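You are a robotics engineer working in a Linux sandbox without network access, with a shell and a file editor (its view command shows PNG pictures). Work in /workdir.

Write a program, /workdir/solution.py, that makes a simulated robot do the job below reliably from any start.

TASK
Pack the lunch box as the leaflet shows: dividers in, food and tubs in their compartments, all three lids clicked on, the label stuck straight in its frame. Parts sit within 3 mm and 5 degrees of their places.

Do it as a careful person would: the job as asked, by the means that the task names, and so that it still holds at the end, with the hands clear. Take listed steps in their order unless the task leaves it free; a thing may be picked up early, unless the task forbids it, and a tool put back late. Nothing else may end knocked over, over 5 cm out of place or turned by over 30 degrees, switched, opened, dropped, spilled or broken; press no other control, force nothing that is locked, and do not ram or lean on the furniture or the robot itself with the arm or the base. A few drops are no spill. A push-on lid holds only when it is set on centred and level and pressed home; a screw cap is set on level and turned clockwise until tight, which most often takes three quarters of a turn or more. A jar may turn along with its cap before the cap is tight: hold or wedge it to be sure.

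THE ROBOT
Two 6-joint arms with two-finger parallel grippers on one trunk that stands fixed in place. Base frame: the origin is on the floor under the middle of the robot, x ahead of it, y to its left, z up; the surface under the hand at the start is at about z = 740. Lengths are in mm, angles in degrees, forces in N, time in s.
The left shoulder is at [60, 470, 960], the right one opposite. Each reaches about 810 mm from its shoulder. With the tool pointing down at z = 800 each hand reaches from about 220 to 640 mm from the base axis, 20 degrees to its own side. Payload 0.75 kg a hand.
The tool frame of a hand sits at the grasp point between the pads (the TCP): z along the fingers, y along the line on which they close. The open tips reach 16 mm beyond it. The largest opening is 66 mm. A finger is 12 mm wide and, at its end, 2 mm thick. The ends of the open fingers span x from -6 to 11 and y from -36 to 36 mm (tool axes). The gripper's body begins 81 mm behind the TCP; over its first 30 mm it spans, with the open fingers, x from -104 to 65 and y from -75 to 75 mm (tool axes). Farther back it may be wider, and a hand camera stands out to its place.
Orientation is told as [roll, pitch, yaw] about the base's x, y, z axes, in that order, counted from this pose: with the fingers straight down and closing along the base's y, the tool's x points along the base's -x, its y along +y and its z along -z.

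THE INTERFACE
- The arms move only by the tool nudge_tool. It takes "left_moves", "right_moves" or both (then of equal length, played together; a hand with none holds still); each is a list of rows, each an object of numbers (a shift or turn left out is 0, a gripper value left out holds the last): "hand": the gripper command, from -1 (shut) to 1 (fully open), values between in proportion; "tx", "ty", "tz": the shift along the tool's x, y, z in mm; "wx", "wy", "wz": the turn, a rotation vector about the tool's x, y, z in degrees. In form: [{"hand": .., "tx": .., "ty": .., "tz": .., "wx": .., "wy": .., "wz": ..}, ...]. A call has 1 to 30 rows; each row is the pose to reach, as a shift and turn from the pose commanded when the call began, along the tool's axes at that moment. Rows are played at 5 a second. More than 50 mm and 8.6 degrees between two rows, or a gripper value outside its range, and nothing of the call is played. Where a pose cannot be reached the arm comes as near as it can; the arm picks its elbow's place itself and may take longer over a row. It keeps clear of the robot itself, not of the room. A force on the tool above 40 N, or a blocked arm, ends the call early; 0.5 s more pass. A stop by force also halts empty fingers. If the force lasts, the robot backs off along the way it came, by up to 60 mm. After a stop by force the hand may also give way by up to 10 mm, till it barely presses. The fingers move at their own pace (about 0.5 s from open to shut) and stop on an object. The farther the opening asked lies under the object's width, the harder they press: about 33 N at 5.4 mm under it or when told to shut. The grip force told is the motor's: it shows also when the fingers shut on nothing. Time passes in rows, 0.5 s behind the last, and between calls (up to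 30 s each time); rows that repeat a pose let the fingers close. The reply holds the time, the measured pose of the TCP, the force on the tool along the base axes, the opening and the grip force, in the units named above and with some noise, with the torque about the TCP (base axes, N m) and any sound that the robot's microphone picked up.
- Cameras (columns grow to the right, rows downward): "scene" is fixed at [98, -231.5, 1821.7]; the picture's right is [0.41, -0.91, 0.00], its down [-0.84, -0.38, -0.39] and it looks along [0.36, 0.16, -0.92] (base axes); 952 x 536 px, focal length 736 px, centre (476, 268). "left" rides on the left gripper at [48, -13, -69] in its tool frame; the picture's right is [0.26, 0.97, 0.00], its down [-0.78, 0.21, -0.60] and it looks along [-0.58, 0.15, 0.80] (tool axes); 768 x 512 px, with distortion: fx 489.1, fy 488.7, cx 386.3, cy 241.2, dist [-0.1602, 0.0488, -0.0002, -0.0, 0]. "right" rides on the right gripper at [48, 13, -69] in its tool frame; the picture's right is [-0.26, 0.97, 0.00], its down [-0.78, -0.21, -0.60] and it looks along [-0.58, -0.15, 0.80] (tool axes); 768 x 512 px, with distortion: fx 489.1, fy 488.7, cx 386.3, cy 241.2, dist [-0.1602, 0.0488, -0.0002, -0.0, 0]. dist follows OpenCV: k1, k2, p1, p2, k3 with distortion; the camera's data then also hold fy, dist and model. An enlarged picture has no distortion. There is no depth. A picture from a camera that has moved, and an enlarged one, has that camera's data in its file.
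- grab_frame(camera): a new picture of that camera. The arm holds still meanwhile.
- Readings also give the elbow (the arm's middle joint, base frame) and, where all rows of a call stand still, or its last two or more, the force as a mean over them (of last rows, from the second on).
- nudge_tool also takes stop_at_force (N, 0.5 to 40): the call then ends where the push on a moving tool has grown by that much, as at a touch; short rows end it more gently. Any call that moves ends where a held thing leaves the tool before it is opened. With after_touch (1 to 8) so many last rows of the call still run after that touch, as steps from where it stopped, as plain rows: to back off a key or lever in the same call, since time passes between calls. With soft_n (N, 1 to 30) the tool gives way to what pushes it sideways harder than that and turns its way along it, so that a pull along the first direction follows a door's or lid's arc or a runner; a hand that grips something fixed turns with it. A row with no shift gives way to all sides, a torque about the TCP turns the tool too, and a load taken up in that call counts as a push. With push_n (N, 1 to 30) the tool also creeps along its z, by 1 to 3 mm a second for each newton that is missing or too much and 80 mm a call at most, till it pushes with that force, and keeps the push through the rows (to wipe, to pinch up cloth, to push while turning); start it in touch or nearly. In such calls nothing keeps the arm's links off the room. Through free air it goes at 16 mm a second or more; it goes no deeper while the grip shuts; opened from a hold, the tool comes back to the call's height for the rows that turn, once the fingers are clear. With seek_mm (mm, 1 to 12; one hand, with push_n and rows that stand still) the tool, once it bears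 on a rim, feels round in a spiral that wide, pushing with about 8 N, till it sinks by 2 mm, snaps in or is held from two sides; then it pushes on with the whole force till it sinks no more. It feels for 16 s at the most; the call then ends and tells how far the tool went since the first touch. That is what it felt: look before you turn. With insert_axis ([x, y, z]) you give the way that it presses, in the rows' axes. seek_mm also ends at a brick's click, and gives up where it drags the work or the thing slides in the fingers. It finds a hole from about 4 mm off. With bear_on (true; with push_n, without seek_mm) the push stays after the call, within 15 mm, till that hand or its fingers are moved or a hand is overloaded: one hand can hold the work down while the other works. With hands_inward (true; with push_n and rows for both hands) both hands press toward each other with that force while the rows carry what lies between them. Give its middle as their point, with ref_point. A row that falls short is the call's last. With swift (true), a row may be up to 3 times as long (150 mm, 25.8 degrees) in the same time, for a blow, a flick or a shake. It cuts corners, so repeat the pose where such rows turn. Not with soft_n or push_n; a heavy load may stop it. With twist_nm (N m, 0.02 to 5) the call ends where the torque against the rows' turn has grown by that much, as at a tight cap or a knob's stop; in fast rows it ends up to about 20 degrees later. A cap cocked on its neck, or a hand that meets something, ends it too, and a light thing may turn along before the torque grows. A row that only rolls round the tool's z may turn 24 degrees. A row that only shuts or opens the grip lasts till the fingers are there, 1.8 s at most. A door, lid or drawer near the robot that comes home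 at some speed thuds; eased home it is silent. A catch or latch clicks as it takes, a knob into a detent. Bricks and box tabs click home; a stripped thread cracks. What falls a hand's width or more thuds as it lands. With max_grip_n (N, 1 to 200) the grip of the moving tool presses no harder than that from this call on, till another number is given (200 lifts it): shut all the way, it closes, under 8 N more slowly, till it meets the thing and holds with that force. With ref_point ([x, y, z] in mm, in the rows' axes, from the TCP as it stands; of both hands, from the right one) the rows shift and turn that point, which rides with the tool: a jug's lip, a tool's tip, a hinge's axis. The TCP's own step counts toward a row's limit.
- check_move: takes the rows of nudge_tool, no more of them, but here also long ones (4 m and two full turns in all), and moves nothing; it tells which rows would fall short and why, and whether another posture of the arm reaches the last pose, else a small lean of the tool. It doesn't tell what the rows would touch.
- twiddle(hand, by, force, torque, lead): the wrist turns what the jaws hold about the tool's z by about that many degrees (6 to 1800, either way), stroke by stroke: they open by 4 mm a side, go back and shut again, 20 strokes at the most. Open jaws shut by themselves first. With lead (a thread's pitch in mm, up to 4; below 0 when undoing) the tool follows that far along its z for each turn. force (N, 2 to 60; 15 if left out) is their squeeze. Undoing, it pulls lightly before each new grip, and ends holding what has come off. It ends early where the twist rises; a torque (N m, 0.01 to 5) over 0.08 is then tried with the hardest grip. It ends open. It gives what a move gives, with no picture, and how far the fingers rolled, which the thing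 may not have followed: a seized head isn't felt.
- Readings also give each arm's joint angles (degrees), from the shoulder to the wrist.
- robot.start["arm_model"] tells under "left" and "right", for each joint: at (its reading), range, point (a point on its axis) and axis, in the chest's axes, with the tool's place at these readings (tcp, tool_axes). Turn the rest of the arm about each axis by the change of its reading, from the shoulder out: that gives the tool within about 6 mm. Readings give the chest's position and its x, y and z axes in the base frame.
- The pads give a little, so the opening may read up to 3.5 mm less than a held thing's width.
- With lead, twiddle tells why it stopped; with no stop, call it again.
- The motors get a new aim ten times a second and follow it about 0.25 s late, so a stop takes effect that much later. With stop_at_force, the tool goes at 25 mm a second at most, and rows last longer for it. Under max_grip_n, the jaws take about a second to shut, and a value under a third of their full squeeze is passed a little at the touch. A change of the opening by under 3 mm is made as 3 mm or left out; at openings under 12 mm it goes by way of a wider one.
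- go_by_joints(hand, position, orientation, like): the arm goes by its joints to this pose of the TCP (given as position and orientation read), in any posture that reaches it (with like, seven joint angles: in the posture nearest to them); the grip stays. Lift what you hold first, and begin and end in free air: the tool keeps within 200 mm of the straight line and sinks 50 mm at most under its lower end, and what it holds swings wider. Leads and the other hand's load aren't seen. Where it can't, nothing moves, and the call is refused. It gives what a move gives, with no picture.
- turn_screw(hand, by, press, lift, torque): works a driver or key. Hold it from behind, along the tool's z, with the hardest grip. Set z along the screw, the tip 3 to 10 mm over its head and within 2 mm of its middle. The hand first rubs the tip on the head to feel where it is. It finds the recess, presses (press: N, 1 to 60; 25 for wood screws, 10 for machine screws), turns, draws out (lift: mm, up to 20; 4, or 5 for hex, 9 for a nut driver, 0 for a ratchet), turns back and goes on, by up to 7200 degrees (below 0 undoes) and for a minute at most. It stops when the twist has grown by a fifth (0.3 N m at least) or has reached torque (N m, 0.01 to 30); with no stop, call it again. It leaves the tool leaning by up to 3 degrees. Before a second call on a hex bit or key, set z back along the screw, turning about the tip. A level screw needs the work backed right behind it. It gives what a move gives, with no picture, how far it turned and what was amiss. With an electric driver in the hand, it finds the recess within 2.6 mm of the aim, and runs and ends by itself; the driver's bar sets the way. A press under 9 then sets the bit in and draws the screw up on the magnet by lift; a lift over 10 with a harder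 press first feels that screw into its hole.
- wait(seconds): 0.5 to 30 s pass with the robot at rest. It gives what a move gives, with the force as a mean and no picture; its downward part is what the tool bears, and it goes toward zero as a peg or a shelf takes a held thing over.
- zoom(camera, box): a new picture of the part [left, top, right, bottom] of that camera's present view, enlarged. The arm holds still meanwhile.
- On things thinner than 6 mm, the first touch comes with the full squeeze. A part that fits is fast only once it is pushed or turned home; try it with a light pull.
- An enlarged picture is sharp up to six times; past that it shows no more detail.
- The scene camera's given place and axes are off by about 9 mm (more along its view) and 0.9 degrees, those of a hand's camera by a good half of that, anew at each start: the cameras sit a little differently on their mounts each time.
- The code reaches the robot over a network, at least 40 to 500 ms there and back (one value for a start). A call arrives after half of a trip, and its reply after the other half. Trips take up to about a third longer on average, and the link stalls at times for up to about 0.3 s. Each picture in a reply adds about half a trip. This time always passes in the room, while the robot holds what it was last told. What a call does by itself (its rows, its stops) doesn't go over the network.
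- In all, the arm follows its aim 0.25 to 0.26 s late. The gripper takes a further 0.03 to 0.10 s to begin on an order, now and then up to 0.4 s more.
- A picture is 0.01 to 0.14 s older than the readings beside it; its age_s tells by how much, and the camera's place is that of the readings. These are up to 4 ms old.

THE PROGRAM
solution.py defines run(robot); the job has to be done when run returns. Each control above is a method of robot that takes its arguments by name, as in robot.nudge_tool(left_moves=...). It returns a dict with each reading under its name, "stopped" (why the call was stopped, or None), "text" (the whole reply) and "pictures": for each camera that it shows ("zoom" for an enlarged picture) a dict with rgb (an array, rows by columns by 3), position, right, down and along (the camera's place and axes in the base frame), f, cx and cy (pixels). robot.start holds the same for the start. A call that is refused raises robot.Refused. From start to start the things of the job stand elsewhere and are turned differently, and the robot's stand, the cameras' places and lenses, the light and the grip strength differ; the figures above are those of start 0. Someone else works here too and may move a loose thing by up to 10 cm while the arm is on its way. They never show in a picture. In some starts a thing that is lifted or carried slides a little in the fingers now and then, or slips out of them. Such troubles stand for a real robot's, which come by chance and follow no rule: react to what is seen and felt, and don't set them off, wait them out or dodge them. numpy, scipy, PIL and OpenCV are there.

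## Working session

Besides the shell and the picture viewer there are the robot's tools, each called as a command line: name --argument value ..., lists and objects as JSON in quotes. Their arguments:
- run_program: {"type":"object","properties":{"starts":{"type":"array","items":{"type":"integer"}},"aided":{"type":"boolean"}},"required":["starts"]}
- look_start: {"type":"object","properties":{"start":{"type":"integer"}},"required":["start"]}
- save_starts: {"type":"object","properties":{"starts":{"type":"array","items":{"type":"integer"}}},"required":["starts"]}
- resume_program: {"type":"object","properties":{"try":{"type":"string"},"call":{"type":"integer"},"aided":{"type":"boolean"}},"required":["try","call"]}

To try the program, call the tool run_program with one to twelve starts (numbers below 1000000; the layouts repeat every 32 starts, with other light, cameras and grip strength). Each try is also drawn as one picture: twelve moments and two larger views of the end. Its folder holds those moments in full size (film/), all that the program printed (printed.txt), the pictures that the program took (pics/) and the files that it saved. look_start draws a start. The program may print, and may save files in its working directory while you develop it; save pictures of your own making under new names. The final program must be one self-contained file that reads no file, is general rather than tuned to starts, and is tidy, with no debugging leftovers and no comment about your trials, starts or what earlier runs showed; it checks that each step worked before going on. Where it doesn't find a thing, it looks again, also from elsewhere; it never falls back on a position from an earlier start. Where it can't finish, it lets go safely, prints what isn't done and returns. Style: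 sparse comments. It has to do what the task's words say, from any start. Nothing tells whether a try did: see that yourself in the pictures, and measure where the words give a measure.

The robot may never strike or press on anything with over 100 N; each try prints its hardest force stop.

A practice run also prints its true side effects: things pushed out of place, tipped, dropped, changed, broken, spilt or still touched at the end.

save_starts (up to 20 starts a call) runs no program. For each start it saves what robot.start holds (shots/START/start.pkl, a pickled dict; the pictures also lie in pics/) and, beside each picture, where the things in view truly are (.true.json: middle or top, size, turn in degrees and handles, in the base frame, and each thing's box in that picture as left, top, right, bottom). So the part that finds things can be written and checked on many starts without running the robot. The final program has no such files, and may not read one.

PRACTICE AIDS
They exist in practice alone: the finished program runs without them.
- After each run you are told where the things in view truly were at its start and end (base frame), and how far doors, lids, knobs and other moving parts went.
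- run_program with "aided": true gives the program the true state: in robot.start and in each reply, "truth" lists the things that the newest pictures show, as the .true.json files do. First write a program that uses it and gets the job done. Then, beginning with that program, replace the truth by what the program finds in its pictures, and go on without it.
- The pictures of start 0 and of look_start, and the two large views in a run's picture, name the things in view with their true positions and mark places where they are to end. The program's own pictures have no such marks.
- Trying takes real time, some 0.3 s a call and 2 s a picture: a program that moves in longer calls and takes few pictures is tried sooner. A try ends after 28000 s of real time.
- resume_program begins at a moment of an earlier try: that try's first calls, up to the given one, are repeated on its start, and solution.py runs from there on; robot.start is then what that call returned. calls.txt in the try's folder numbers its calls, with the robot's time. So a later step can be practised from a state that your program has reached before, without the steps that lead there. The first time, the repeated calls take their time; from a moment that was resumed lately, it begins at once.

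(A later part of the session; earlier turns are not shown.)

```bash
cd /workdir; cat src/60_cell.py; cat src/50_plan.py
```

```text
# ---------------------------------------------------------------- seeing and moving

# Where to look first: the middle and half size of a part of the table, counted from the box.
ZONES = [((235, 0), (115, 250), (LONG, SHORT)), ((-40, 365), (150, 195), (CROQUETTE, RIB, BITE, ROLL)),
         ((195, 210), (225, 135), (SAUCE, RADISH, TUB_LID)), ((215, 445), (205, 125), (SAUCE, RADISH, TUB_LID)),
         ((85, -295), (200, 120), (LABEL, BIG_LID))]
CARRY = TABLE + 64
FLOORS = {LONG: 6.0, SHORT: 6.0, CROQUETTE: FLOOR, RIB: FLOOR, BITE: FLOOR, ROLL: FLOOR, LABEL: 75.5}


class Cell:
    """The robot with its calibrated cameras, and what it knows of the things."""

    def __init__(self, robot, things):
        self.robot, self.things = robot, things
        self.right, self.left = self.arms = [Arm(robot, "right"), Arm(robot, "left")]
        self.scene_pose = told_pose(robot.start["pictures"]["scene"])
        self.scene_white = np.ones(3)
        self.wide = self.home = self.tray = None
        self.box = Thing(LUNCH_BOX)
        self.fixtures, self.leaflet = [], []

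    def of_kind(self, *kinds):
        return [thing for thing in self.things if thing.kind in kinds]

    def solids(self, *without):
        solids = self.fixtures + [PLATFORM]
        if self.box.kind is CLOSED_BOX:
            solids += [solid_of(CLOSED_BOX, self.box.pose)]
            solids += [Solid(self.box.pose * Pose([x, 0, CLOSED_BOX.height]), 7, 38, 16) for x in HANDLES]
        elif self.box.pose:
            solids += walls(self.box.pose, *BOX, 3)
        if self.tray:
            solids += walls(self.tray, *TRAY, 5)
        return solids + [solid_of(thing.kind, thing.pose) for thing in self.things if thing.pose and thing not in without]

    def route(self, arm, start, end, points, load):
        """A way by the joints that keeps these points of the tool clear of everything."""
        solids = self.solids(load) + [Solid(standing(0, 0, 0), 2000, 2000, TABLE)]
        if self.box.pose:
            solids.append(solid_of(LUNCH_BOX, self.box.pose))
        needed = clearance([arm.forward(start), arm.forward(end)], points, solids, 22.0).min() - 2
        for lift in (0, 1.5, 3, 5, 8, 12, 18, 26):
            path = arm.arc(start, end, lift)
            between = [(p + q) / 2 for p, q in zip([start] + path, path)]
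            if clearance([arm.forward(q) for q in path + between], points, solids).min() >= needed:
                break
        return path

    def aloft(self, arm, q, points, level):
        """The posture above q in which these points of the tool clear a level, drawn in as far as that takes."""
        pose = arm.forward(q)
        rise = level - pose(points)[:, 2].min()
        if rise < 3:
            return q
        inward = unit((arm.shoulder - pose.p) * [1, 1, 0])
        for back in range(0, 200, 3):
            high = arm.joints(pose.up(rise).shifted(inward * back), q, 2, 1)
            if high is not None:
                return high
        raise Failed("the %s hand can't rise" % arm.side)

    def travel(self, arm, goal, load=None, held=None, gap=None, level=CARRY):
        """Rises, goes by the joints and comes down on a pose or posture; held is the load's pose in tool axes."""
        end = arm.joints(goal, None, 1, 1) if isinstance(goal, Pose) else goal
        if end is None:
            raise OutOfReach(arm)
        points = hand_points(round(max(arm.gap, arm.width, gap or 0)))
        if load:
            points = np.vstack([points, held(surface(load.kind))])
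        first, last = (self.aloft(arm, q, points, level) for q in (arm.q, end))
        rise, way = arm.line(arm.forward(first), 100), self.route(arm, first, last, points, load)
        far = [q for q in way if norm(arm.forward(q).p - arm.forward(last).p) > 110]
        done = True
        # Rows are relative, so a long way ends well off its aim unless its last part starts from new readings.
        if len(far) > 4 and goal is not end:
            done = arm.track(rise + self.route(arm, first, far[-1], points, load), gap)
            dbg("      way", arm.forward(far[-1]).to(arm.pose))
            rise, way = [], self.route(arm, arm.q, last, points, load)
        descent = arm.line(arm.forward(end), 90, last) if last is not end else []
        if not (done and arm.track(rise + way + descent, gap)) or norm(arm.pose.p - arm.forward(end).p) > 30:
            raise Mishap("the %s hand was stopped on its way" % arm.side)
        dbg("      came", arm.forward(end).to(arm.pose)) if goal is not end else 0

    def park(self, arm, posture=READY):
        arm.offset = arm.calibrated
        for _ in range(3):
            if np.abs(arm.q - posture).max() < 4:
                return
            try:
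                self.travel(arm, posture, level=CARRY + 15)
            except Mishap as mishap:
                dbg("   mishap", mishap)
                continue

    def masked(self, view, own=None):
        for arm in self.arms:
            for part in arm_parts(arm, arm.q)[:4 if arm is own else None]:
                view.hide(part, 5 if own else 4 * view.pixels_per_mm(part[0]))
        if not own:
            dark = cv2.morphologyEx(np.uint8(view.rgb.max(2) < 0.62 * view.brightness), cv2.MORPH_CLOSE, np.ones((11, 11)))
            view.hidden &= cv2.dilate(dark, np.ones((7, 7))) > 0
        return view

    def covering(self, arm, q):
        """The share of the big lid's frame that the arm would hide from the scene camera."""
        frame, covered = self.wide.project(self.box.pose.up(55)(BIG_LID.marks[0, ::12]), self.scene_pose), set()
        for part in arm_parts(arm, q):
            hull = cv2.convexHull(np.float32(self.wide.project(part, self.scene_pose)))
            covered |= {k for k, uv in enumerate(frame) if cv2.pointPolygonTest(hull, tuple(uv), False) > 0}
        return len(covered) / len(frame)

    def scene(self, centre=None, half=None):
        """The scene camera's view, enlarged round a place if one is given."""
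        if centre is not None:
            a, b = np.broadcast_to(half, 2)
            uv = self.wide.project(block((-a, a), (-b, b), (0, 60)) + np.r_[centre[:2], TABLE], self.scene_pose)
            uv = np.clip(uv, 0, self.wide.size)
            if np.ptp(uv, axis=0).min() > 20:
                reply = self.robot.zoom(camera="scene", box=[int(v) for v in np.r_[uv.min(0), uv.max(0)]])
                view = View(reply["pictures"]["zoom"], self.scene_pose, self.scene_white)
                return self.masked(view)
        self.wide = View(self.robot.grab_frame(camera="scene")["pictures"]["scene"], self.scene_pose, self.scene_white)
        return self.masked(self.wide)

    def glance(self, arm):
        picture = arm.picture()
        return self.masked(View(picture, arm.pose * arm.mount, arm.white), arm)

    def trimmed_glance(self, arm, *covers):
        """A glance, after which the arm's offsets suit its present posture by what it sees of the rim and the dividers."""
        view = self.glance(arm)
        blocked, start = view.hidden.copy(), view.pose
        for points in covers:
            view.hide(points, 10)
        red, grey = (cv2.GaussianBlur(image, (0, 0), 1.0) for image in
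                     (vividness(view.rgb, 1, view.brightness) / 0.3, view.grey / (0.08 * view.brightness)))
        marks = [(grey, rim_outline(self.box.pose, start.p))]
        for thing in self.things:
            if thing.slotted:
                edges = silhouette(thing.kind.hull, thing.pose.inv()(start.p), 3.0)
                marks.append((red, placed(thing.pose, edges[:, edges[0, :, 2] > 30])))
            elif thing.box:
                view.hide(thing.pose(thing.kind.hull), 8)
        parts = [(view, image, 0.25, lambda y, outline=outline: placed(start * (arm.forward(arm.q + y) * arm.mount).inv(), outline))
                 for image, outline in marks]
        sigma = np.array([0.12, 0.1, 0.12, 0.25, 0.25, 0.25])
        x, _, hits, in_sight = fit_edges(parts, sigma, (20, 10, 5, 3), slack=2.0)
        dbg("   trim", arm.pose.to(arm.forward(arm.q + x)), hits, in_sight)
        if hits > max(25, 0.25 * in_sight) and norm(x / sigma) < 7:
            arm.offset = arm.offset + x
        view.pose, view.hidden = arm.pose * arm.mount, blocked
        return view

    def scene_on_box(self, box):
        """Where the scene camera is if the box stands as given, or None."""
        close = self.scene(box.p, 160).ridges(5, box.p, 0.15)
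        rim, sigma = placed(box, RIM_LINE), [9, 9, 16, 0.5, 0.5, 0.7]
        close.pose = best_shifts(close, close.grey, rim, 48, 3.0)[0]
        pose, _, hits, in_sight = fit_camera(close, close.grey, rim, 0.01, (12, 6, 3, 2, 2), sigma)
        dbg("   scene", self.scene_pose.to(pose), hits, in_sight)
        return pose if hits > 0.8 * max(in_sight, 200) else None

    def calibrate(self):
        for arm in self.arms:
            self.park(arm, ASIDE)
        for _ in range(4):
            box = find_box(self.scene())
            before = box and self.scene_on_box(box)
            if not before:
                continue
            self.scene_white = table_tint(self.wide, box)
            self.box.put(box)
            calibration, agreed = Calibration(self.arms, box), True
            for arm in self.arms:
                agreed = calibration.run(arm) and agreed
                self.park(arm, ASIDE)
            dbg("calibration", calibration.x, np.linalg.norm(calibration.errors(calibration.x), axis=1), calibration.apply(calibration.x), [a.play for a in self.arms])
            after = self.scene_on_box(box)
            rim = box(RIM[0])
            if agreed and after and np.abs((before.inv()(rim) - after.inv()(rim))[:, :2]).max() < 1.5:
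                self.box.put(calibration.box)
                self.home = calibration.box.p
                self.scene_pose = calibration.box * box.inv() * after
                return
        raise Failed("the cameras couldn't be calibrated on the box")

    def taken(self, kind, pose, by):
        """Whether another thing is known to stand there."""
        others = [thing for thing in self.things
                  if thing.pose and thing is not by and not thing.slotted and abs(thing.pose.p[2] - pose.p[2]) < 15]
        return any(Solid(thing.pose, *thing.kind.half, 100, thing.kind.corner).distance(pose.p + 20 * UP)
                   < max(10, kind.half[1] / 3) for thing in others)

    def sight(self, view, thing, candidates):
        """The first of a search's candidates that is free and fits the thing's outline, or None."""
        for score, pose in candidates[:8]:
            pose = score > 0.22 and not self.taken(thing.look, pose, thing) and thing.look.traced(view, pose)
            if pose:
                return pose
        return None

    def resight(self, view, thing, reach, turn):
        """Corrects the pose of a thing that stands about where it did. Returns whether it is seen."""
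        pose = self.sight(view, thing, search(view, thing.look, thing.pose.p, reach, thing.pose.p[2], thing.pose.yaw, turn, True))
        if pose:
            thing.put(Pose(pose.p, thing.pose.R) if thing.kind.round or not turn else pose, thing.box)
        return bool(pose)

    def resight_box(self, view, reach, turn, enough=0.78):
        """The same for the box, which is known by thin bright lines and more likely than not stands where it did."""
        kind, before = self.box.kind, self.box.pose
        view = view.ridges(5, before.p, 0.15 * (kind is LUNCH_BOX))
        guesses = [before] + [pose for _, pose in search(view, kind, before.p, reach, TABLE, before.yaw, turn)[:3]]
        fits = [fit_pose(kind, guess, [view], reach=2.5) for guess in guesses]
        pose, fitting, visible = max(fits, key=lambda fit: fit[1] * (fit[2] > 0.2) - norm(fit[0].p - before.p) / (20 * reach))
        dbg("      sight box", pose.p, "%.1f score 1 fit %.2f vis %.2f" % (pose.yaw, fitting, visible), truth_of("cream"))
        if fitting > 0.78 and visible > 0.2:
            self.box.put(standing(*pose.p[:2], TABLE, pose.yaw))
        return fitting > enough and visible > 0.2

    def box_view(self):
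        return self.scene(self.box.pose.p, 105 + 35 * np.abs(self.box.pose.R[:2, 0]))

    def track_box(self):
        """A close view of the box; finds it anew if it has been moved."""
        for attempt in range(4):
            view = self.box_view()
            if self.resight_box(view, 12, 4):
                return view
            for arm in self.arms * (attempt == 1):
                self.park(arm, ASIDE)
            self.resight_box(self.scene(self.box.pose.p, 260), 130, 50)
        raise Failed("the box isn't to be found")

    def floor_at(self, p):
        for pose, half in ((self.box.pose, BOX), (self.tray, TRAY)):
            if pose and (np.abs(pose.inv()(p))[:2] < half[:2]).all():
                return TABLE + FLOOR
        return TABLE

    def seek(self, view, thing, centre, half):
        """Looks for a lost thing in a view. Returns whether it is found."""
        kind, yaw = thing.kind, thing.last.yaw if thing.last else -90
        floor = TABLE + FLOORS.get(kind, 0.0) * (kind in (LONG, SHORT, LABEL))
        if kind is BIG_LID and norm(centre[:2] - self.box.pose.p[:2]) < 130:
            floor = TABLE + BOX[2] - 2.5
        pose = self.sight(view, thing, search(view, kind, centre, half, floor, yaw))
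        if not pose:
            return False
        sight = pose(UP * kind.level) - view.pose.p
        pose = pose.shifted(sight * (max(floor, self.floor_at(pose.p)) - floor) / sight[2])
        inside = (np.abs(self.box.pose.inv()(pose.p))[:2] < BOX[:2]).all()
        thing.put(pose, self.box if inside else None)
        return True

    def find(self, thing):
        """Looks round where a thing was last seen and where its kind is laid out, then with the arms elsewhere."""
        areas = [(thing.last.p, np.array([130, 130]))] if thing.last else []
        areas += [(self.home[:2] + shift, np.add(half, 60)) for shift, half, kinds in ZONES if thing.kind in kinds]
        for posture in (READY, ASIDE):
            for arm in self.arms:
                self.park(arm, posture)
            for centre, half in areas:
                if self.seek(self.scene(centre, half + thing.kind.half[0]), thing, centre, half):
                    return
        raise Failed("the %s isn't to be found" % thing.kind.name)

    def update(self, thing):
        """Makes sure of where a loose thing and its neighbours stand."""
        centre = thing.pose.p
        view = self.scene(centre, 130)
        for other in self.things:
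            if other.pose and not other.box and norm((other.pose.p - centre)[:2]) < 110:
                if view.shows(other.pose(other.kind.hull)).mean() > 0.9 and not self.resight(view, other, 6, 4):
                    other.lose()
        for other in self.things:
            if not other.pose:
                self.find(other)

    def survey(self):
        for shift, half, kinds in ZONES:
            centre, half = self.home[:2] + shift, np.array(half, float)
            view = self.scene(centre, half + 25)
            for kind in kinds:
                missing = [thing for thing in self.of_kind(kind) if not thing.pose]
                candidates = missing and search(view, kind, centre, half, TABLE + FLOORS.get(kind, 0.0), -90,
                                                30 if isinstance(kind, Divider) else 90)
                for thing in missing:
                    thing.put(self.sight(view, thing, candidates))
        self.furnish()

    def furnish(self):
        """Places the tray, the rack, the leaflet and the dispenser by the things that they hold."""
        food = [thing.pose.p[:2] for thing in self.of_kind(CROQUETTE, RIB, BITE, ROLL) if thing.pose]
        if len(food) > 4:
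            centre, size, angle = cv2.minAreaRect(np.float32(food))
            self.tray = standing(*centre, TABLE, angle + 90 * (size[0] < size[1]))
        dividers = [thing.pose for thing in self.of_kind(LONG, SHORT) if thing.pose]
        if dividers:
            middle = np.mean([pose.p for pose in dividers], 0)
            self.fixtures.append(Solid(standing(*middle[:2], TABLE, dividers[0].yaw), 72, 50, 17))
            back = max(pose.p[0] for pose in dividers) + 60
            self.leaflet = [Solid(Pose([back, middle[1], TABLE], ry(15)) * Pose([50, 0, 0]), 50, 270, 320)]
        label = self.of_kind(LABEL)[0]
        if label.pose:
            if label.pose.R[0, 1] < 0:
                label.put(label.pose * Pose(R=rz(180)))
            self.fixtures.append(Solid(label.pose * Pose([0, 53, TABLE - label.pose.p[2]]), 59, 55, 75))


def surface(kind):
    """Points on a thing's surface."""
    if len(kind.hull) > 8:
        return kind.hull[::2]
    return block(*(np.linspace(-h, h, int(h / 8) + 2) for h in kind.half), (0, kind.height))


# ---------------------------------------------------------------- room and grasps

PAD = np.array([3.0, 0.0, 11.0])
HAND_BODY = [((-32, 28), (-75, 75), (-105, -81)), ((-45, 40), (-45, 45), (-215, -105)), ((38, 62), (-25, 25), (-84, -60)),
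             ((-104, -45), (-24, 24), (-135, -97))]


def finger(gap, side, depths):
    return np.vstack([block(np.linspace(-1.45 - 0.35 * t, 8.47 + 0.2 * t, 4),
                            side * (gap / 2 + np.array([0.094 * t, 1.5 + 0.44 * min(t, 58)])), [16 - t]) for t in depths])


@functools.lru_cache(64)
def hand_points(gap):
    """Points on the hand's surface, in tool axes."""
    depths = np.r_[0:48:1.5, 48:98:7]
    body = [block(*(np.linspace(a, b, int((b - a) / 25) + 2) for a, b in part)) for part in HAND_BODY]
    return np.vstack([finger(gap, 1, depths), finger(gap, -1, depths)] + body)


def arm_parts(arm, q):
    """The arm as convex bodies."""
    tool, q = arm.forward(q), q + arm.offset
    elbow = arm.shoulder + arm.upper * (rz(arm.sense * q[0]) @ ry(q[1] + arm.crook))[:, 2]
    cube = block(*[(-38, 38)] * 3)
    return ([tool(finger(arm.width, side, np.arange(0, 98, 4))) for side in (1, -1)]
            + [tool(np.vstack([block((-15, 0, 21), side * (arm.width / 2 + np.array([0.08 * (16 - z), 16, 31])), [z])
                               for z in (-30, -55, -81)])) for side in (1, -1)]
            + [tool(block(*part)) for part in HAND_BODY]
            + [np.vstack([elbow + cube, end + cube]) for end in (arm.shoulder, tool([0, 0, -arm.hand]))])


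class Solid:
    """A block that stands on the origin of its pose; corner rounds its upright edges and bevel its level ones."""

    def __init__(self, pose, a, b, height, corner=0.0, bevel=0.0):
        self.pose, self.half = pose * Pose([0, 0, height / 2]), np.array([a, b, height / 2])
        self.corner, self.bevel = corner, bevel

    def distance(self, points):
        d = np.abs((points - self.pose.p) @ self.pose.R) - self.half + [self.corner, self.corner, self.bevel]
        out = np.maximum(d, 0)
        flat = np.hypot(out[..., 0], out[..., 1]) + np.minimum(d[..., :2].max(-1), 0) - self.corner + self.bevel
        return np.hypot(np.maximum(flat, 0), out[..., 2]) + np.minimum(np.maximum(flat, d[..., 2]), 0) - self.bevel

    def corners(self):
        return self.pose(block(*[(-h, h) for h in self.half]))


PLATFORM = Solid(standing(-124, 0, 0), 300, 650, 862)


def solid_of(kind, pose):
    return Solid(pose, *kind.half, kind.height, kind.corner, 11.0 * (kind.rough > 1.5))


def walls(pose, a, b, height, thickness):
    return ([Solid(pose * Pose([s * (a - thickness / 2), 0, 0]), thickness / 2, b, height) for s in (1, -1)]
            + [Solid(pose * Pose([0, s * (b - thickness / 2), 0]), a, thickness / 2, height) for s in (1, -1)])


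def clearance(poses, points, solids, most=30.0):
    """For each pose, how near its points come to any of the solids."""
    cloud = np.array([pose(points) for pose in poses])
    least = np.full(len(poses), most)
    for solid in solids:
        extent = np.abs(solid.pose.R) @ solid.half + most
        low = cloud[..., 2].min(0) < solid.pose.p[2] + extent[2]
        if low.any():
            near = (np.abs(cloud[:, low, :2] - solid.pose.p[:2]) < extent[:2]).all(-1).any(1)
            least[near] = np.minimum(least[near], solid.distance(cloud[near][:, low]).min(1))
    return least


@functools.lru_cache(None)
def grasps(kind):
    """Tool poses in the thing's axes, each as (cost, on taking it, once it hangs in the fingers)."""
    spots, rolls, pitches = [(0, 0, 0, 0), (1.5, 0, 3, 0), (4, 0, 5.5, 0)], [0], range(-40, 41, 10)
    upright = kind in (LONG, SHORT)
    if kind in (TUB_LID, CAPPED_TUB, RADISH, SAUCE):
        spots, pitches = spots[:1 if kind.rough > 1 else 3], [*pitches, -35, 35, -45, 45]
    elif upright:
        spots = [(abs(x) / 25, x, 0, 0) for x in ((0, -40, 40) if kind is LONG else (-24, 24))]
        rolls, pitches = [0, -4, 4, -8, 8, -13, 13, -18, 18, -24, 24, -30, 30], range(-30, 31, 10)
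    elif kind is BIG_LID:
        spots, pitches = [(0, x, 0, 90) for x in HANDLES], range(-30, 31, 10)
    elif kind.rough > 1.5:
        rolls, pitches = [0, -12, 12, -20, 20, -23, 23] if kind.round else [0, -6, 6], [*pitches, -5, 5]
    options = []
    for (cost, x, z, yaw), pitch, roll in itertools.product(spots, pitches, rolls):
        if abs(roll) * z > 100:
            continue
        rise = abs(roll) / (5 if upright else 9) + min(abs(pitch) / 14, 2.1) * (kind is TUB_LID)
        taking = standing(x, 0, kind.hold + z + rise, yaw) * Pose(R=rx(roll) @ ry(pitch) @ DOWNWARD) * Pose(-PAD)
        hanging = standing(x, 0, kind.hold) * Pose(R=ry(pitch) @ DOWNWARD) * Pose(-PAD) if upright else taking
        cost += (pitch / 15) ** 2 + abs(pitch) / 20 + abs(roll) * (1 if upright else (1 + z) / 8)
        options.append((cost, taking, hanging))
    return sorted(options, key=lambda entry: entry[0])


def turns(kind, pose):
    return [pose * Pose(R=rz(angle)) for angle in range(0, 360, 15 if kind.round else 180)]


def reach_cost(arm, tool, rise):
    """What speaks against a posture, and its joint angles; None where the tool can't be there and rise from it."""
    span = max(norm(tool.up(z)([0, 0, -arm.hand]) - arm.shoulder) for z in (0, rise))
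    spare = arm.upper + arm.fore - span
    q = arm.joints(tool, None, 4, np.array([8, 1, 8, 8, 8, 8])) if 4 < spare < 385 else None
    if q is None or q[4] < 10:
        return None
    stretch = max(0, 14 - spare) ** 2 / 8 + max(0, 30 - spare) ** 2 / 120 + max(0, 70 - spare) / 25
    return stretch + max(0, 16 - q[4]) / 4 + (q[5] / 140) ** 4 + (q[3] / 60) ** 2, q


def stances(arm, poses, grasp, points, solids, soft):
    """The poses of a thing at which this grasp is possible, as (cost, pose, joint angles)."""
    options = [(pose, reach_cost(arm, pose * grasp, TABLE + 65 - pose.p[2])) for pose in poses]
    options = [(pose, *found) for pose, found in options if found]
    if not options:
        return []
    tools = [pose * grasp for pose, _, _ in options]
    room, far = clearance(tools, points, solids, 8.0), clearance(tools, points, soft, 15.0)
    return [(cost + 0.5 * max(0, 5 - r) ** 2 + (15 - f) / 10, pose, q)
            for (pose, cost, q), r, f in zip(options, room, far) if r > -0.7]


class Plan:
    """One arm takes a thing and sets it down at the pose end. The tool's poses are in the thing's axes."""

    def __init__(self, cost, arm, taking, hanging, end, gap):
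        self.cost, self.arm, self.taking, self.hanging, self.end, self.gap = cost, arm, taking, hanging, end, gap


def grip_width(kind):
    """The opening at which the fingers touch a thing."""
    return 14.0 if kind is BIG_LID else min(2 * kind.half[1], kind.width + 3.5 - (kind.rough > 1.5))


def best_plan(arms, kind, start, end, solids, soft, margins=(7, 4.5), dislike=None):
    """The cheapest way to bring a thing from start to end; margins are the fingers' play on each side as they take it."""
    best, narrow = None, hand_points(min(OPENING, grip_width(kind) + 2))
    near = norm(start.p - end.p) < 15
    for (cost, taking, hanging), arm in itertools.product(grasps(kind), arms):
        if best and cost > best.cost:
            break
        ends = [entry for entry in stances(arm, turns(kind, end), hanging, narrow, solids, soft)
                if not best or cost + entry[0] < best.cost]
        lean = 180 - hanging.tilt
        for extra, margin in enumerate(margins if ends else ()):
            gap = min(OPENING, grip_width(kind) + 2 * margin)
            low = max(0, 3.2 - taking(hand_points(gap))[:, 2].min())
            starts = stances(arm, turns(kind, start), taking, np.vstack([hand_points(gap), narrow]), solids, soft)
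            for (a, first, p), (b, last, q) in itertools.product(starts, ends):
                total = cost + 1.5 * extra + 2 * low ** 2 + a + b + abs(p[5] - q[5]) / 120 * (1 + lean / 8)
                total += (dislike(arm, q) if dislike else 0) + 4 * (near and abs(p[5] - q[5]) > 12)
                if not best or total < best.cost:
                    turn = start.inv() * first
                    total += 3 * (kind in (CROQUETTE, RIB) and abs(wrap(last.yaw - turn.yaw - end.yaw)) > 90)
                    if not best or total < best.cost:
                        best = Plan(total, arm, turn * taking, turn * hanging, last * turn.inv(), gap)
            if starts and not low and min(entry[0] for entry in starts) < 1.5:
                break
    return best
```

```bash
cd /workdir; cat src/80_lids.py; cat dev/build.sh dev/ed.py dev/x_common.py dev/x_all.py dev/x_div.py
```

```text
# ---------------------------------------------------------------- lids and label

TIP = np.array([2.5, 0.0, 16.2])
# The label bends at its thirds; it is pinched this deep at its near end.
FOLD, DEPTH = 70 / 3, 10.5


def pinch(turn, flip):
    """The tool's pose about the label's near fold."""
    R = rz(90 + turn) @ np.array([[0.0, 0, 1], [1, 0, 0], [0, 1, 0]]) @ rz(flip)
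    return Pose([0, DEPTH - FOLD, 0], R) * Pose(-TIP)


def peeling(label, grip, slope):
    """The opening, and the tool's poses: before the label, round its end, bending that up, gripping it, and lifted."""
    tangent, fold = np.tan(np.radians(slope)), label * Pose([0, FOLD - 35, 0], rx(-slope))
    depth = 8.5 + 4.5 * tangent
    gap = depth * tangent + 10.5
    around = fold * Pose(rx(slope) @ [0, -FOLD, 0] + [0, FOLD + depth - DEPTH, gap / 2 - 4.5]) * grip
    rise = 4.5 * np.hypot(1, tangent) + FOLD * np.sin(max(0, np.radians(slope) - np.arcsin(min(1, gap / 2 / FOLD))))
    return gap, around * Pose([0, 0, -22]), around, around.up(rise), fold * grip, (fold * grip).up(22)


def laying(frame, grip, steep, slope):
    """The tool's pose at which the label's far edge lies on its line and its far third has this slope.

    Below zero that third lies flat and the middle one comes down too.
    """
    far, middle = max(slope, 0), max((steep + 1.9 * slope) / 2.9, 2)
    return frame * Pose([0, 35, 0] + (rx(-far) + rx(-middle)) @ [0, -FOLD, 0], rx(-steep)) * grip


def level(pose, z):
    return standing(*pose.p[:2], z, pose.yaw)


class Job(Packer):
    def fingertips(self, point):
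        """The arm and the tool's pose that best put the shut fingers on a point from above."""
        options = []
        for arm, pitch in itertools.product(self.arms, (0, 10, 20, 30)):
            tool = Pose(point, rz(bearing(point - arm.shoulder)) @ ry(-pitch) @ DOWNWARD) * Pose(-TIP)
            found = reach_cost(arm, tool, 40)
            if found:
                options.append((found[0] + pitch / 4, len(options), arm, tool))
        if not options:
            raise Failed("no hand reaches the place to press")
        return min(options)[2:]

    def poise(self, point):
        arm, tool = self.fingertips(point)
        for _ in range(3):
            try:
                self.travel(arm, tool.up(22), gap=0, level=CARRY + 15)
                arm.go(tool.up(7), speed=40)
                arm.settle(tool.up(7), 1.0, TIP, 1.5, 1.5)
                return arm, tool
            except Mishap as mishap:
                dbg("   mishap", mishap)
                self.park(arm)
        raise Failed("the %s hand doesn't get to where it has to press" % arm.side)

    def snaps(self):
        return sum(arm.snaps for arm in self.arms)

    def press(self, point, most):
        """Presses harder and harder on a point until something snaps."""
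        arm, tool = self.poise(point)
        q, snaps = arm.joints(tool, arm.q, 0.5, 0.0), arm.snaps
        for force in range(0, most + 1, 5):
            start, end = arm.command, arm.pressing(q, TIP, force)
            done = arm.send([start + (end - start) * part for part in (0.4, 0.8, 1.0)])
            dbg("      press", force, tool.to(arm.pose), arm.force)
            if arm.snaps > snaps or not done:
                break
        arm.send([arm.pressing(q, TIP, 0)] * done + [q])
        arm.go(tool.up(20), speed=50)
        self.park(arm)

    def clicked_on(self, lid):
        """Sets a lid on and presses it. Returns whether it was heard to snap."""
        snaps = self.snaps()
        self.fetch(lid)
        view = self.track_box() if lid.kind is TUB_LID else self.scene(lid.pose.p, 140)
        seen = self.resight(view, lid, 10, 4)
        dbg("   lid lies", seen, lid.place.to(lid.seat), true_seat(lid))
        if lid.miss()[0] < (5 if lid.kind is TUB_LID else 20):
            self.press(lid.pose(UP * lid.kind.height), 15 if self.snaps() > snaps else 50)
        return self.snaps() > snaps

    def cap(self, tub, contents):
        """Clicks a round lid on a tub; from then on the two are one thing."""
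        lid = self.of_kind(TUB_LID)[0]
        for _ in range(5):
            lid.place = tub.seat.up(25.5)
            if self.clicked_on(lid):
                self.things.remove(lid)
                tub.kind, tub.seat = CAPPED_TUB, level(lid.seat, FLOOR)
                tub.limit, tub.placings = 1.6, 0
                self.inspect()
                return self.pack(contents)
            self.fetch(lid, aside=True)
            self.inspect()
            self.pack(contents)
        raise Failed("the lid doesn't click on the %s" % tub.kind.name)

    def close(self):
        """Clicks the big lid on; from then on the box is known by the lid's frame."""
        lid = self.of_kind(BIG_LID)[0]
        for _ in range(5):
            if self.clicked_on(lid):
                yaw = self.box.pose.yaw
                self.things = self.of_kind(LABEL)
                self.box.kind = CLOSED_BOX
                self.box.put(standing(*lid.pose.p[:2], TABLE, yaw + wrap(lid.pose.yaw - yaw, 180)))
                return
            lid.put(lid.pose.up(TABLE + BOX[2] - 2.5 - lid.pose.p[2]), self.box)
        raise Failed("the big lid doesn't click on")

    def frame(self):
        return self.box.pose.up(CLOSED_BOX.height)

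    def label_plan(self, label):
        """The arm, its grip, and how steep the label's end is as it is taken and as it is laid."""
        solids = self.solids(label) + [Solid(standing(0, 0, 0), 2000, 2000, TABLE)]

        def cost(arm, tools, gap):
            joints = [arm.joints(tool, None, 10, 6) for tool in tools]
            span = min(norm(tool([0, 0, -arm.hand]) - arm.shoulder) for tool in tools)
            if any(q is None for q in joints) or span < 220 or np.ptp(joints, axis=0).max() > 70:
                return np.inf
            points = hand_points(round(gap))
            room = clearance(tools, points[points[:, 2] < -25], solids).min()
            bend = min(abs(q[4]) for q in joints)
            if room < 6 or bend < 11:
                return np.inf
            return max(0, 18 - room) ** 2 / 12 + max(0, 22 - bend) ** 2 / 15 + max(0, 235 - span) / 5 + (joints[0][5] / 150) ** 4

        options = []
        for arm, turn, flip in itertools.product(self.arms, (0, -12, 12, -24, 24), (180, 0)):
            grip = pinch(turn, flip)
            takes = [(cost(arm, poses, gap) + ((slope - 25) / 14) ** 2, slope) for slope in range(15, 56, 5)
                     for gap, *poses in [peeling(label.pose, grip, slope)]]
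            lays = [(cost(arm, [laying(self.frame(), grip, steep, slope) for slope in (steep, -90)], 8)
                     + ((steep - 55 - flip / 30) / 14) ** 2, steep) for steep in range(55, 86, 5)]
            options.append((min(takes)[0] + min(lays)[0] + (turn / 12) ** 2, len(options), arm, grip, min(takes)[1], min(lays)[1]))
        dbg("label plan", min(options)[:2], min(options)[4:])
        if min(options)[0] == np.inf:
            raise Failed("the label can't be brought to its frame")
        return min(options)[2:]

    def peel(self, label, arm, grip, slope):
        gap, before = peeling(label.pose, grip, slope)[:2]
        self.travel(arm, before, gap=gap, level=CARRY + 30)
        pose, fitting, visible = fit_pose(LABEL, label.pose, [self.glance(arm)], [4, 4, 3, 0.5, 0.5, 2], 9.0)
        dbg("   label", label.pose.to(pose), "fit %.2f vis %.2f" % (fitting, visible), truth_of("label"))
        if fitting < 0.6 or visible < 0.25:
            raise Mishap("the label isn't where it was")
        _, before, around, bending, gripping, lifted = peeling(pose, grip, slope)
        arm.go(before, around * Pose([0, 0, -7]), speed=30)
        arm.settle(around * Pose([0, 0, -7]), 1.5, TIP, 1.5, 1.5)
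        arm.go(around, bending, gripping, speed=25, free=False)
        dbg("   pinch", gripping.to(arm.pose), arm.width, self.glance(arm) and truth_of("label"))
        arm.set_gap(0, slack=False)
        dbg("   pinched", gripping.to(arm.pose), arm.width, self.glance(arm) and truth_of("label"))
        arm.go(lifted, speed=20, free=False)

    def frame_seen(self, views, frame, reach=0):
        """The frame's pose by its thin lines in these views, or None."""
        lines, top = [view.ridges(6, frame.p) for view in views], Pose(UP * CLOSED_BOX.height)
        box = frame * top.inv()
        if reach:
            box = (search(lines[0], CLOSED_BOX, box.p, reach, box.p[2], box.yaw, 3, True) + [(0, box)])[0][1]
        box, fitting, visible = fit_pose(CLOSED_BOX, box, lines, [2, 2, 1, 0.02, 0.02, 2], 2.5, box * top)
        dbg("      frame", (frame.inv() * box * top).p, "%.1f fit %.2f vis %.2f" % ((frame.inv() * box).yaw, fitting, visible))
        return box * top if fitting > 0.5 and visible > 0.2 else None

    def label_miss(self, view, frame, slope):
        """Where the label would come to lie, in the frame's axes, by its red band."""
        edge = Pose([0, BAND.half[1], 0])
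        tilted = Pose(R=rx(-slope)) * edge.inv()
        band = frame * Pose([0, 35, 0]) * tilted
        for _, pose in search(view, BAND, band.p, 18, band.p[2], band.yaw, 12)[:2]:
            line = frame * level(frame.inv() * pose * edge, 0)
            band, fitting, visible = fit_pose(BAND, line * tilted, [view], [4, 4, 0.4, 5 if slope else 1, 1, 5], 4.0, line)
            miss = level(frame.inv() * band * edge, 0) * Pose([0, -35, 0])
            dbg("      band", miss.p, "%.1f tilt %.0f fit %.2f vis %.2f" % (miss.yaw, band.tilt, fitting, visible), truth_of("label"), truth_of("cream"))
            if fitting > 0.6 and visible > 0.4:
                return miss
        raise Mishap("the label isn't seen over its frame")

    def steer(self, arm, grip, steep, overview, frame, creep):
        """Steers the label while only its far edge touches. Returns the frame to aim at and the true grip."""
        aim, slope = frame, steep - 40
        arm.go(laying(aim, grip, steep, steep), speed=25)
        for step in range(8):
            tool = laying(aim, grip, steep, slope)
            arm.go(tool, speed=25)
            arm.settle(tool, 0.7 if step else 2.0, TIP, 1.2, 0.8)
            view = self.glance(arm)
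            frame = self.frame_seen([overview, view], frame) or frame
            miss = self.label_miss(view, frame, slope).shifted([0, creep, 0])
            # What the label is off along its length comes of how deep it is gripped.
            aim = level(arm.pose * tool.inv() * aim, frame.p[2]) * miss.inv()
            deeper = np.array([0, (frame.inv() * aim).p[1], 0])
            aim, grip = aim * Pose(-deeper), grip.shifted(deeper)
            if slope < 18 and norm(miss.p) < 1.1 and abs(miss.yaw) < 1.7:
                break
            slope = 14
        return aim, grip

    def lay(self, label, arm, grip, steep):
        """Lowers the label into its frame and lets go if it lies right; else peels it off again."""
        creep = 0.0
        for landing in range(4):
            self.travel(arm, laying(self.frame(), grip, steep, steep).up(12), label,
                        (Pose([0, FOLD - 35, 0]) * grip).inv(), level=CARRY + 30 * (landing == 0))
            # From lower down the frame's sides are out of sight, so this view stays in use.
            overview = self.glance(arm)
            frame = self.frame_seen([overview], self.frame(), 12)
            if not frame:
                raise Mishap("the frame isn't where it was")
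            aim, grip = self.steer(arm, grip, steep, overview, frame, creep)
            tools = [laying(aim, grip, steep, slope) for slope in (steep, 14, 6, 0, -12, -90)]
            arm.go(*tools[2:], speed=15, free=False)
            view = self.glance(arm)
            miss = self.label_miss(view, self.frame_seen([overview, view], frame) or frame, 0)
            if max(norm(miss.p) / 3, abs(miss.yaw) / 5) < 0.73 + 0.07 * landing:
                break
            creep += 0.7 * miss.p[1]
            arm.go(*tools[-2::-1], speed=15, free=False)
        else:
            raise Mishap("the label doesn't come to lie straight")
        arm.set_gap(8, slack=False)
        away = tools[-1].shifted(aim.R @ [0, -9, 0]) * Pose([0, 0, -12])
        arm.go(away, away.up(25), speed=20)
        label.put(self.frame(), self.box)

    def rub_down(self):
        spots = [self.frame()([x, y, 0]) for y in (FOLD, 0, -FOLD) for x in (-12, 12)]
        arm, first = self.poise(spots[0])
        commands = []
        for spot in spots:
            tool = first.shifted(spot - spots[0])
            above, q = (arm.joints(tool.up(height), arm.q, 0.5, 0.0) for height in (8, 0))
            commands += [above] * 2 + [arm.pressing(q, TIP, force) for force in (0, 6, 10, 10, 10, 0)] + [above]
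        arm.send(commands)
        arm.go(tool.up(25), speed=50)
        self.park(arm)

    def stick(self):
        label, peeled = self.of_kind(LABEL)[0], False
        for _ in range(4):
            checkpoint(self)
            try:
                self.track_box()
                peeled = peeled and not self.resight(self.scene(label.pose.p, 90), label, 8, 4)
                if not peeled:
                    self.update(label)
                    arm, grip, slope, steep = self.label_plan(label)
                    self.peel(label, arm, grip, slope)
                    peeled = True
                self.lay(label, arm, grip, steep)
                break
            except Mishap as mishap:
                dbg("   mishap", mishap)
                self.park(self.right)
                self.park(self.left)
        else:
            raise Failed("the label isn't on the lid")
        self.rub_down()
        view = self.track_box()
        miss = self.label_miss(view, self.frame_seen([view], self.frame()) or self.frame(), 0)
        if norm(miss.p) > 3 or abs(miss.yaw) > 5:
            raise Failed("the label doesn't lie straight in its frame")

    def undone(self):
        return [thing.kind.name for thing in self.things
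                if thing.kind in (TUB_LID, BIG_LID, LABEL) or thing.miss()[0] > 3 or thing.miss()[1] > 5]

    def let_go(self):
        """Sets down whatever a hand still holds and takes the hands away."""
        for arm in self.arms:
            try:
                if arm.gap == 0 and arm.width > 0.8:
                    arm.go(arm.pose.up(TABLE + 8 - arm.pose(TIP)[2]), speed=25, free=False, stop_at_force=8)
                    arm.set_gap(min(OPENING, arm.width + 12))
                self.park(arm)
            except (Failed, self.robot.Refused):
                continue

    def run(self):
        contents = [thing for thing in self.things if thing.kind not in (TUB_LID, BIG_LID, LABEL)]
        self.calibrate()
        self.survey()
        for arm in self.arms:
            self.park(arm)
        self.pack(contents)
        for tub in self.of_kind(RADISH, SAUCE):
            self.cap(tub, contents)
        self.close()
        self.stick()


def leaflet():
    """The things in the order of packing. X runs along the box to the right, Y to the back."""
    return [Thing(LONG), Thing(SHORT, -40, yaw=90), Thing(SHORT, 40, yaw=90),
            Thing(CROQUETTE, -80, 43), Thing(RIB, 0, 43),
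            Thing(BITE, 61, 61.5), Thing(BITE, 100, 61.5), Thing(BITE, 80.5, 25),
            Thing(ROLL, -80, -63), Thing(ROLL, -80, -23),
            Thing(RADISH, 0, -43), Thing(SAUCE, 80, -43), Thing(TUB_LID), Thing(TUB_LID),
            Thing(BIG_LID, z=BOX[2] - SKIRT), Thing(LABEL)]


def run(robot):
    job = Job(robot, leaflet())
    try:
        job.run()
        print("The lunch box is packed, closed and labelled.")
    except Exception as reason:
        print("Not finished: %s. Still to do: %s." % (reason, ", ".join(job.undone())))
        job.let_go()
#!/bin/bash
# build.sh final | build.sh [-r RUN CALL] [extra dev files]
cd /workdir
if [ "$1" = final ]; then cat src/*.py | grep -v -E '^\s*(dbg|checkpoint)\(' > solution.py
else
  cat src/*.py > solution.py
  if [ "$1" = -r ]; then
    python3 -c "
import glob,base64,zlib
f=glob.glob('runs/$2*/cp_$3.pkl')[0]
print('\n_CALL=$3\n_STATE=%r'%base64.b64encode(zlib.compress(open(f,'rb').read())).decode())" >> solution.py || exit 1
    shift 3
  fi
  cat "$@" dev/wrap.py >> solution.py
fi
python3 -m py_compile solution.py
def sub(path, old, new):
    path = __import__('glob').glob('/workdir/src/%s*.py' % path)[0] if len(path) == 2 else path
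    s = open(path).read()
    assert s.count(old) == 1, (path, old, s.count(old))
    open(path, 'w').write(s.replace(old, new))


def boot(robot):
    c = restored()
    if c:
        for a in c.arms:
            a.read(robot.start)
            if not hasattr(a, 'calibrated'): a.calibrated = a.offset
        for t in c.things + [c.box]:
            t.tries = 0
            for k, v in vars(Thing(LUNCH_BOX)).items():
                if not hasattr(t, k): setattr(t, k, v)
    else:
        c = Job(robot, leaflet()); c.calibrate(); dbg('box', c.box.pose.p, c.box.pose.yaw, truth_of('cream lunch'), [a.white for a in c.arms], c.scene_white)
        c.survey()
        for t in c.things:
            if not t.pose: dbg(t.kind.name, 'MISSING')
        for a in c.arms: c.park(a)
    return c


def run(robot):
    c = boot(robot)
    try:
        contents = [t for t in c.things if t.kind not in (TUB_LID, BIG_LID, LABEL)]
        if c.box.kind is LUNCH_BOX:
            c.pack(contents)
            for tub in c.of_kind(RADISH, SAUCE): c.cap(tub, contents)
            c.close()
        c.stick()
        print('DONE')
    except (Failed, robot.Refused) as reason:
        print('FAILED', reason); _tb.print_exc(file=_sys.stdout); c.let_go()


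_slot = Packer.slot_in
def _bad(self, arm, kind, goal, held):
    rng = np.random.default_rng(int(abs(goal.p[0]) * 100))
    e = rng.choice([-1, 1], 3) * [3.5, 0.7, 2.5]
    dbg('   inject', e)
    _slot(self, arm, kind, goal, held * Pose(e))
Packer.slot_in = _bad
def run(robot):
    c = boot(robot)
    try:
        c.pack(c.things[:3]); print('DONE')
    except (Failed, robot.Refused) as reason:
        print('FAILED', reason); _tb.print_exc(file=_sys.stdout); c.let_go()
```

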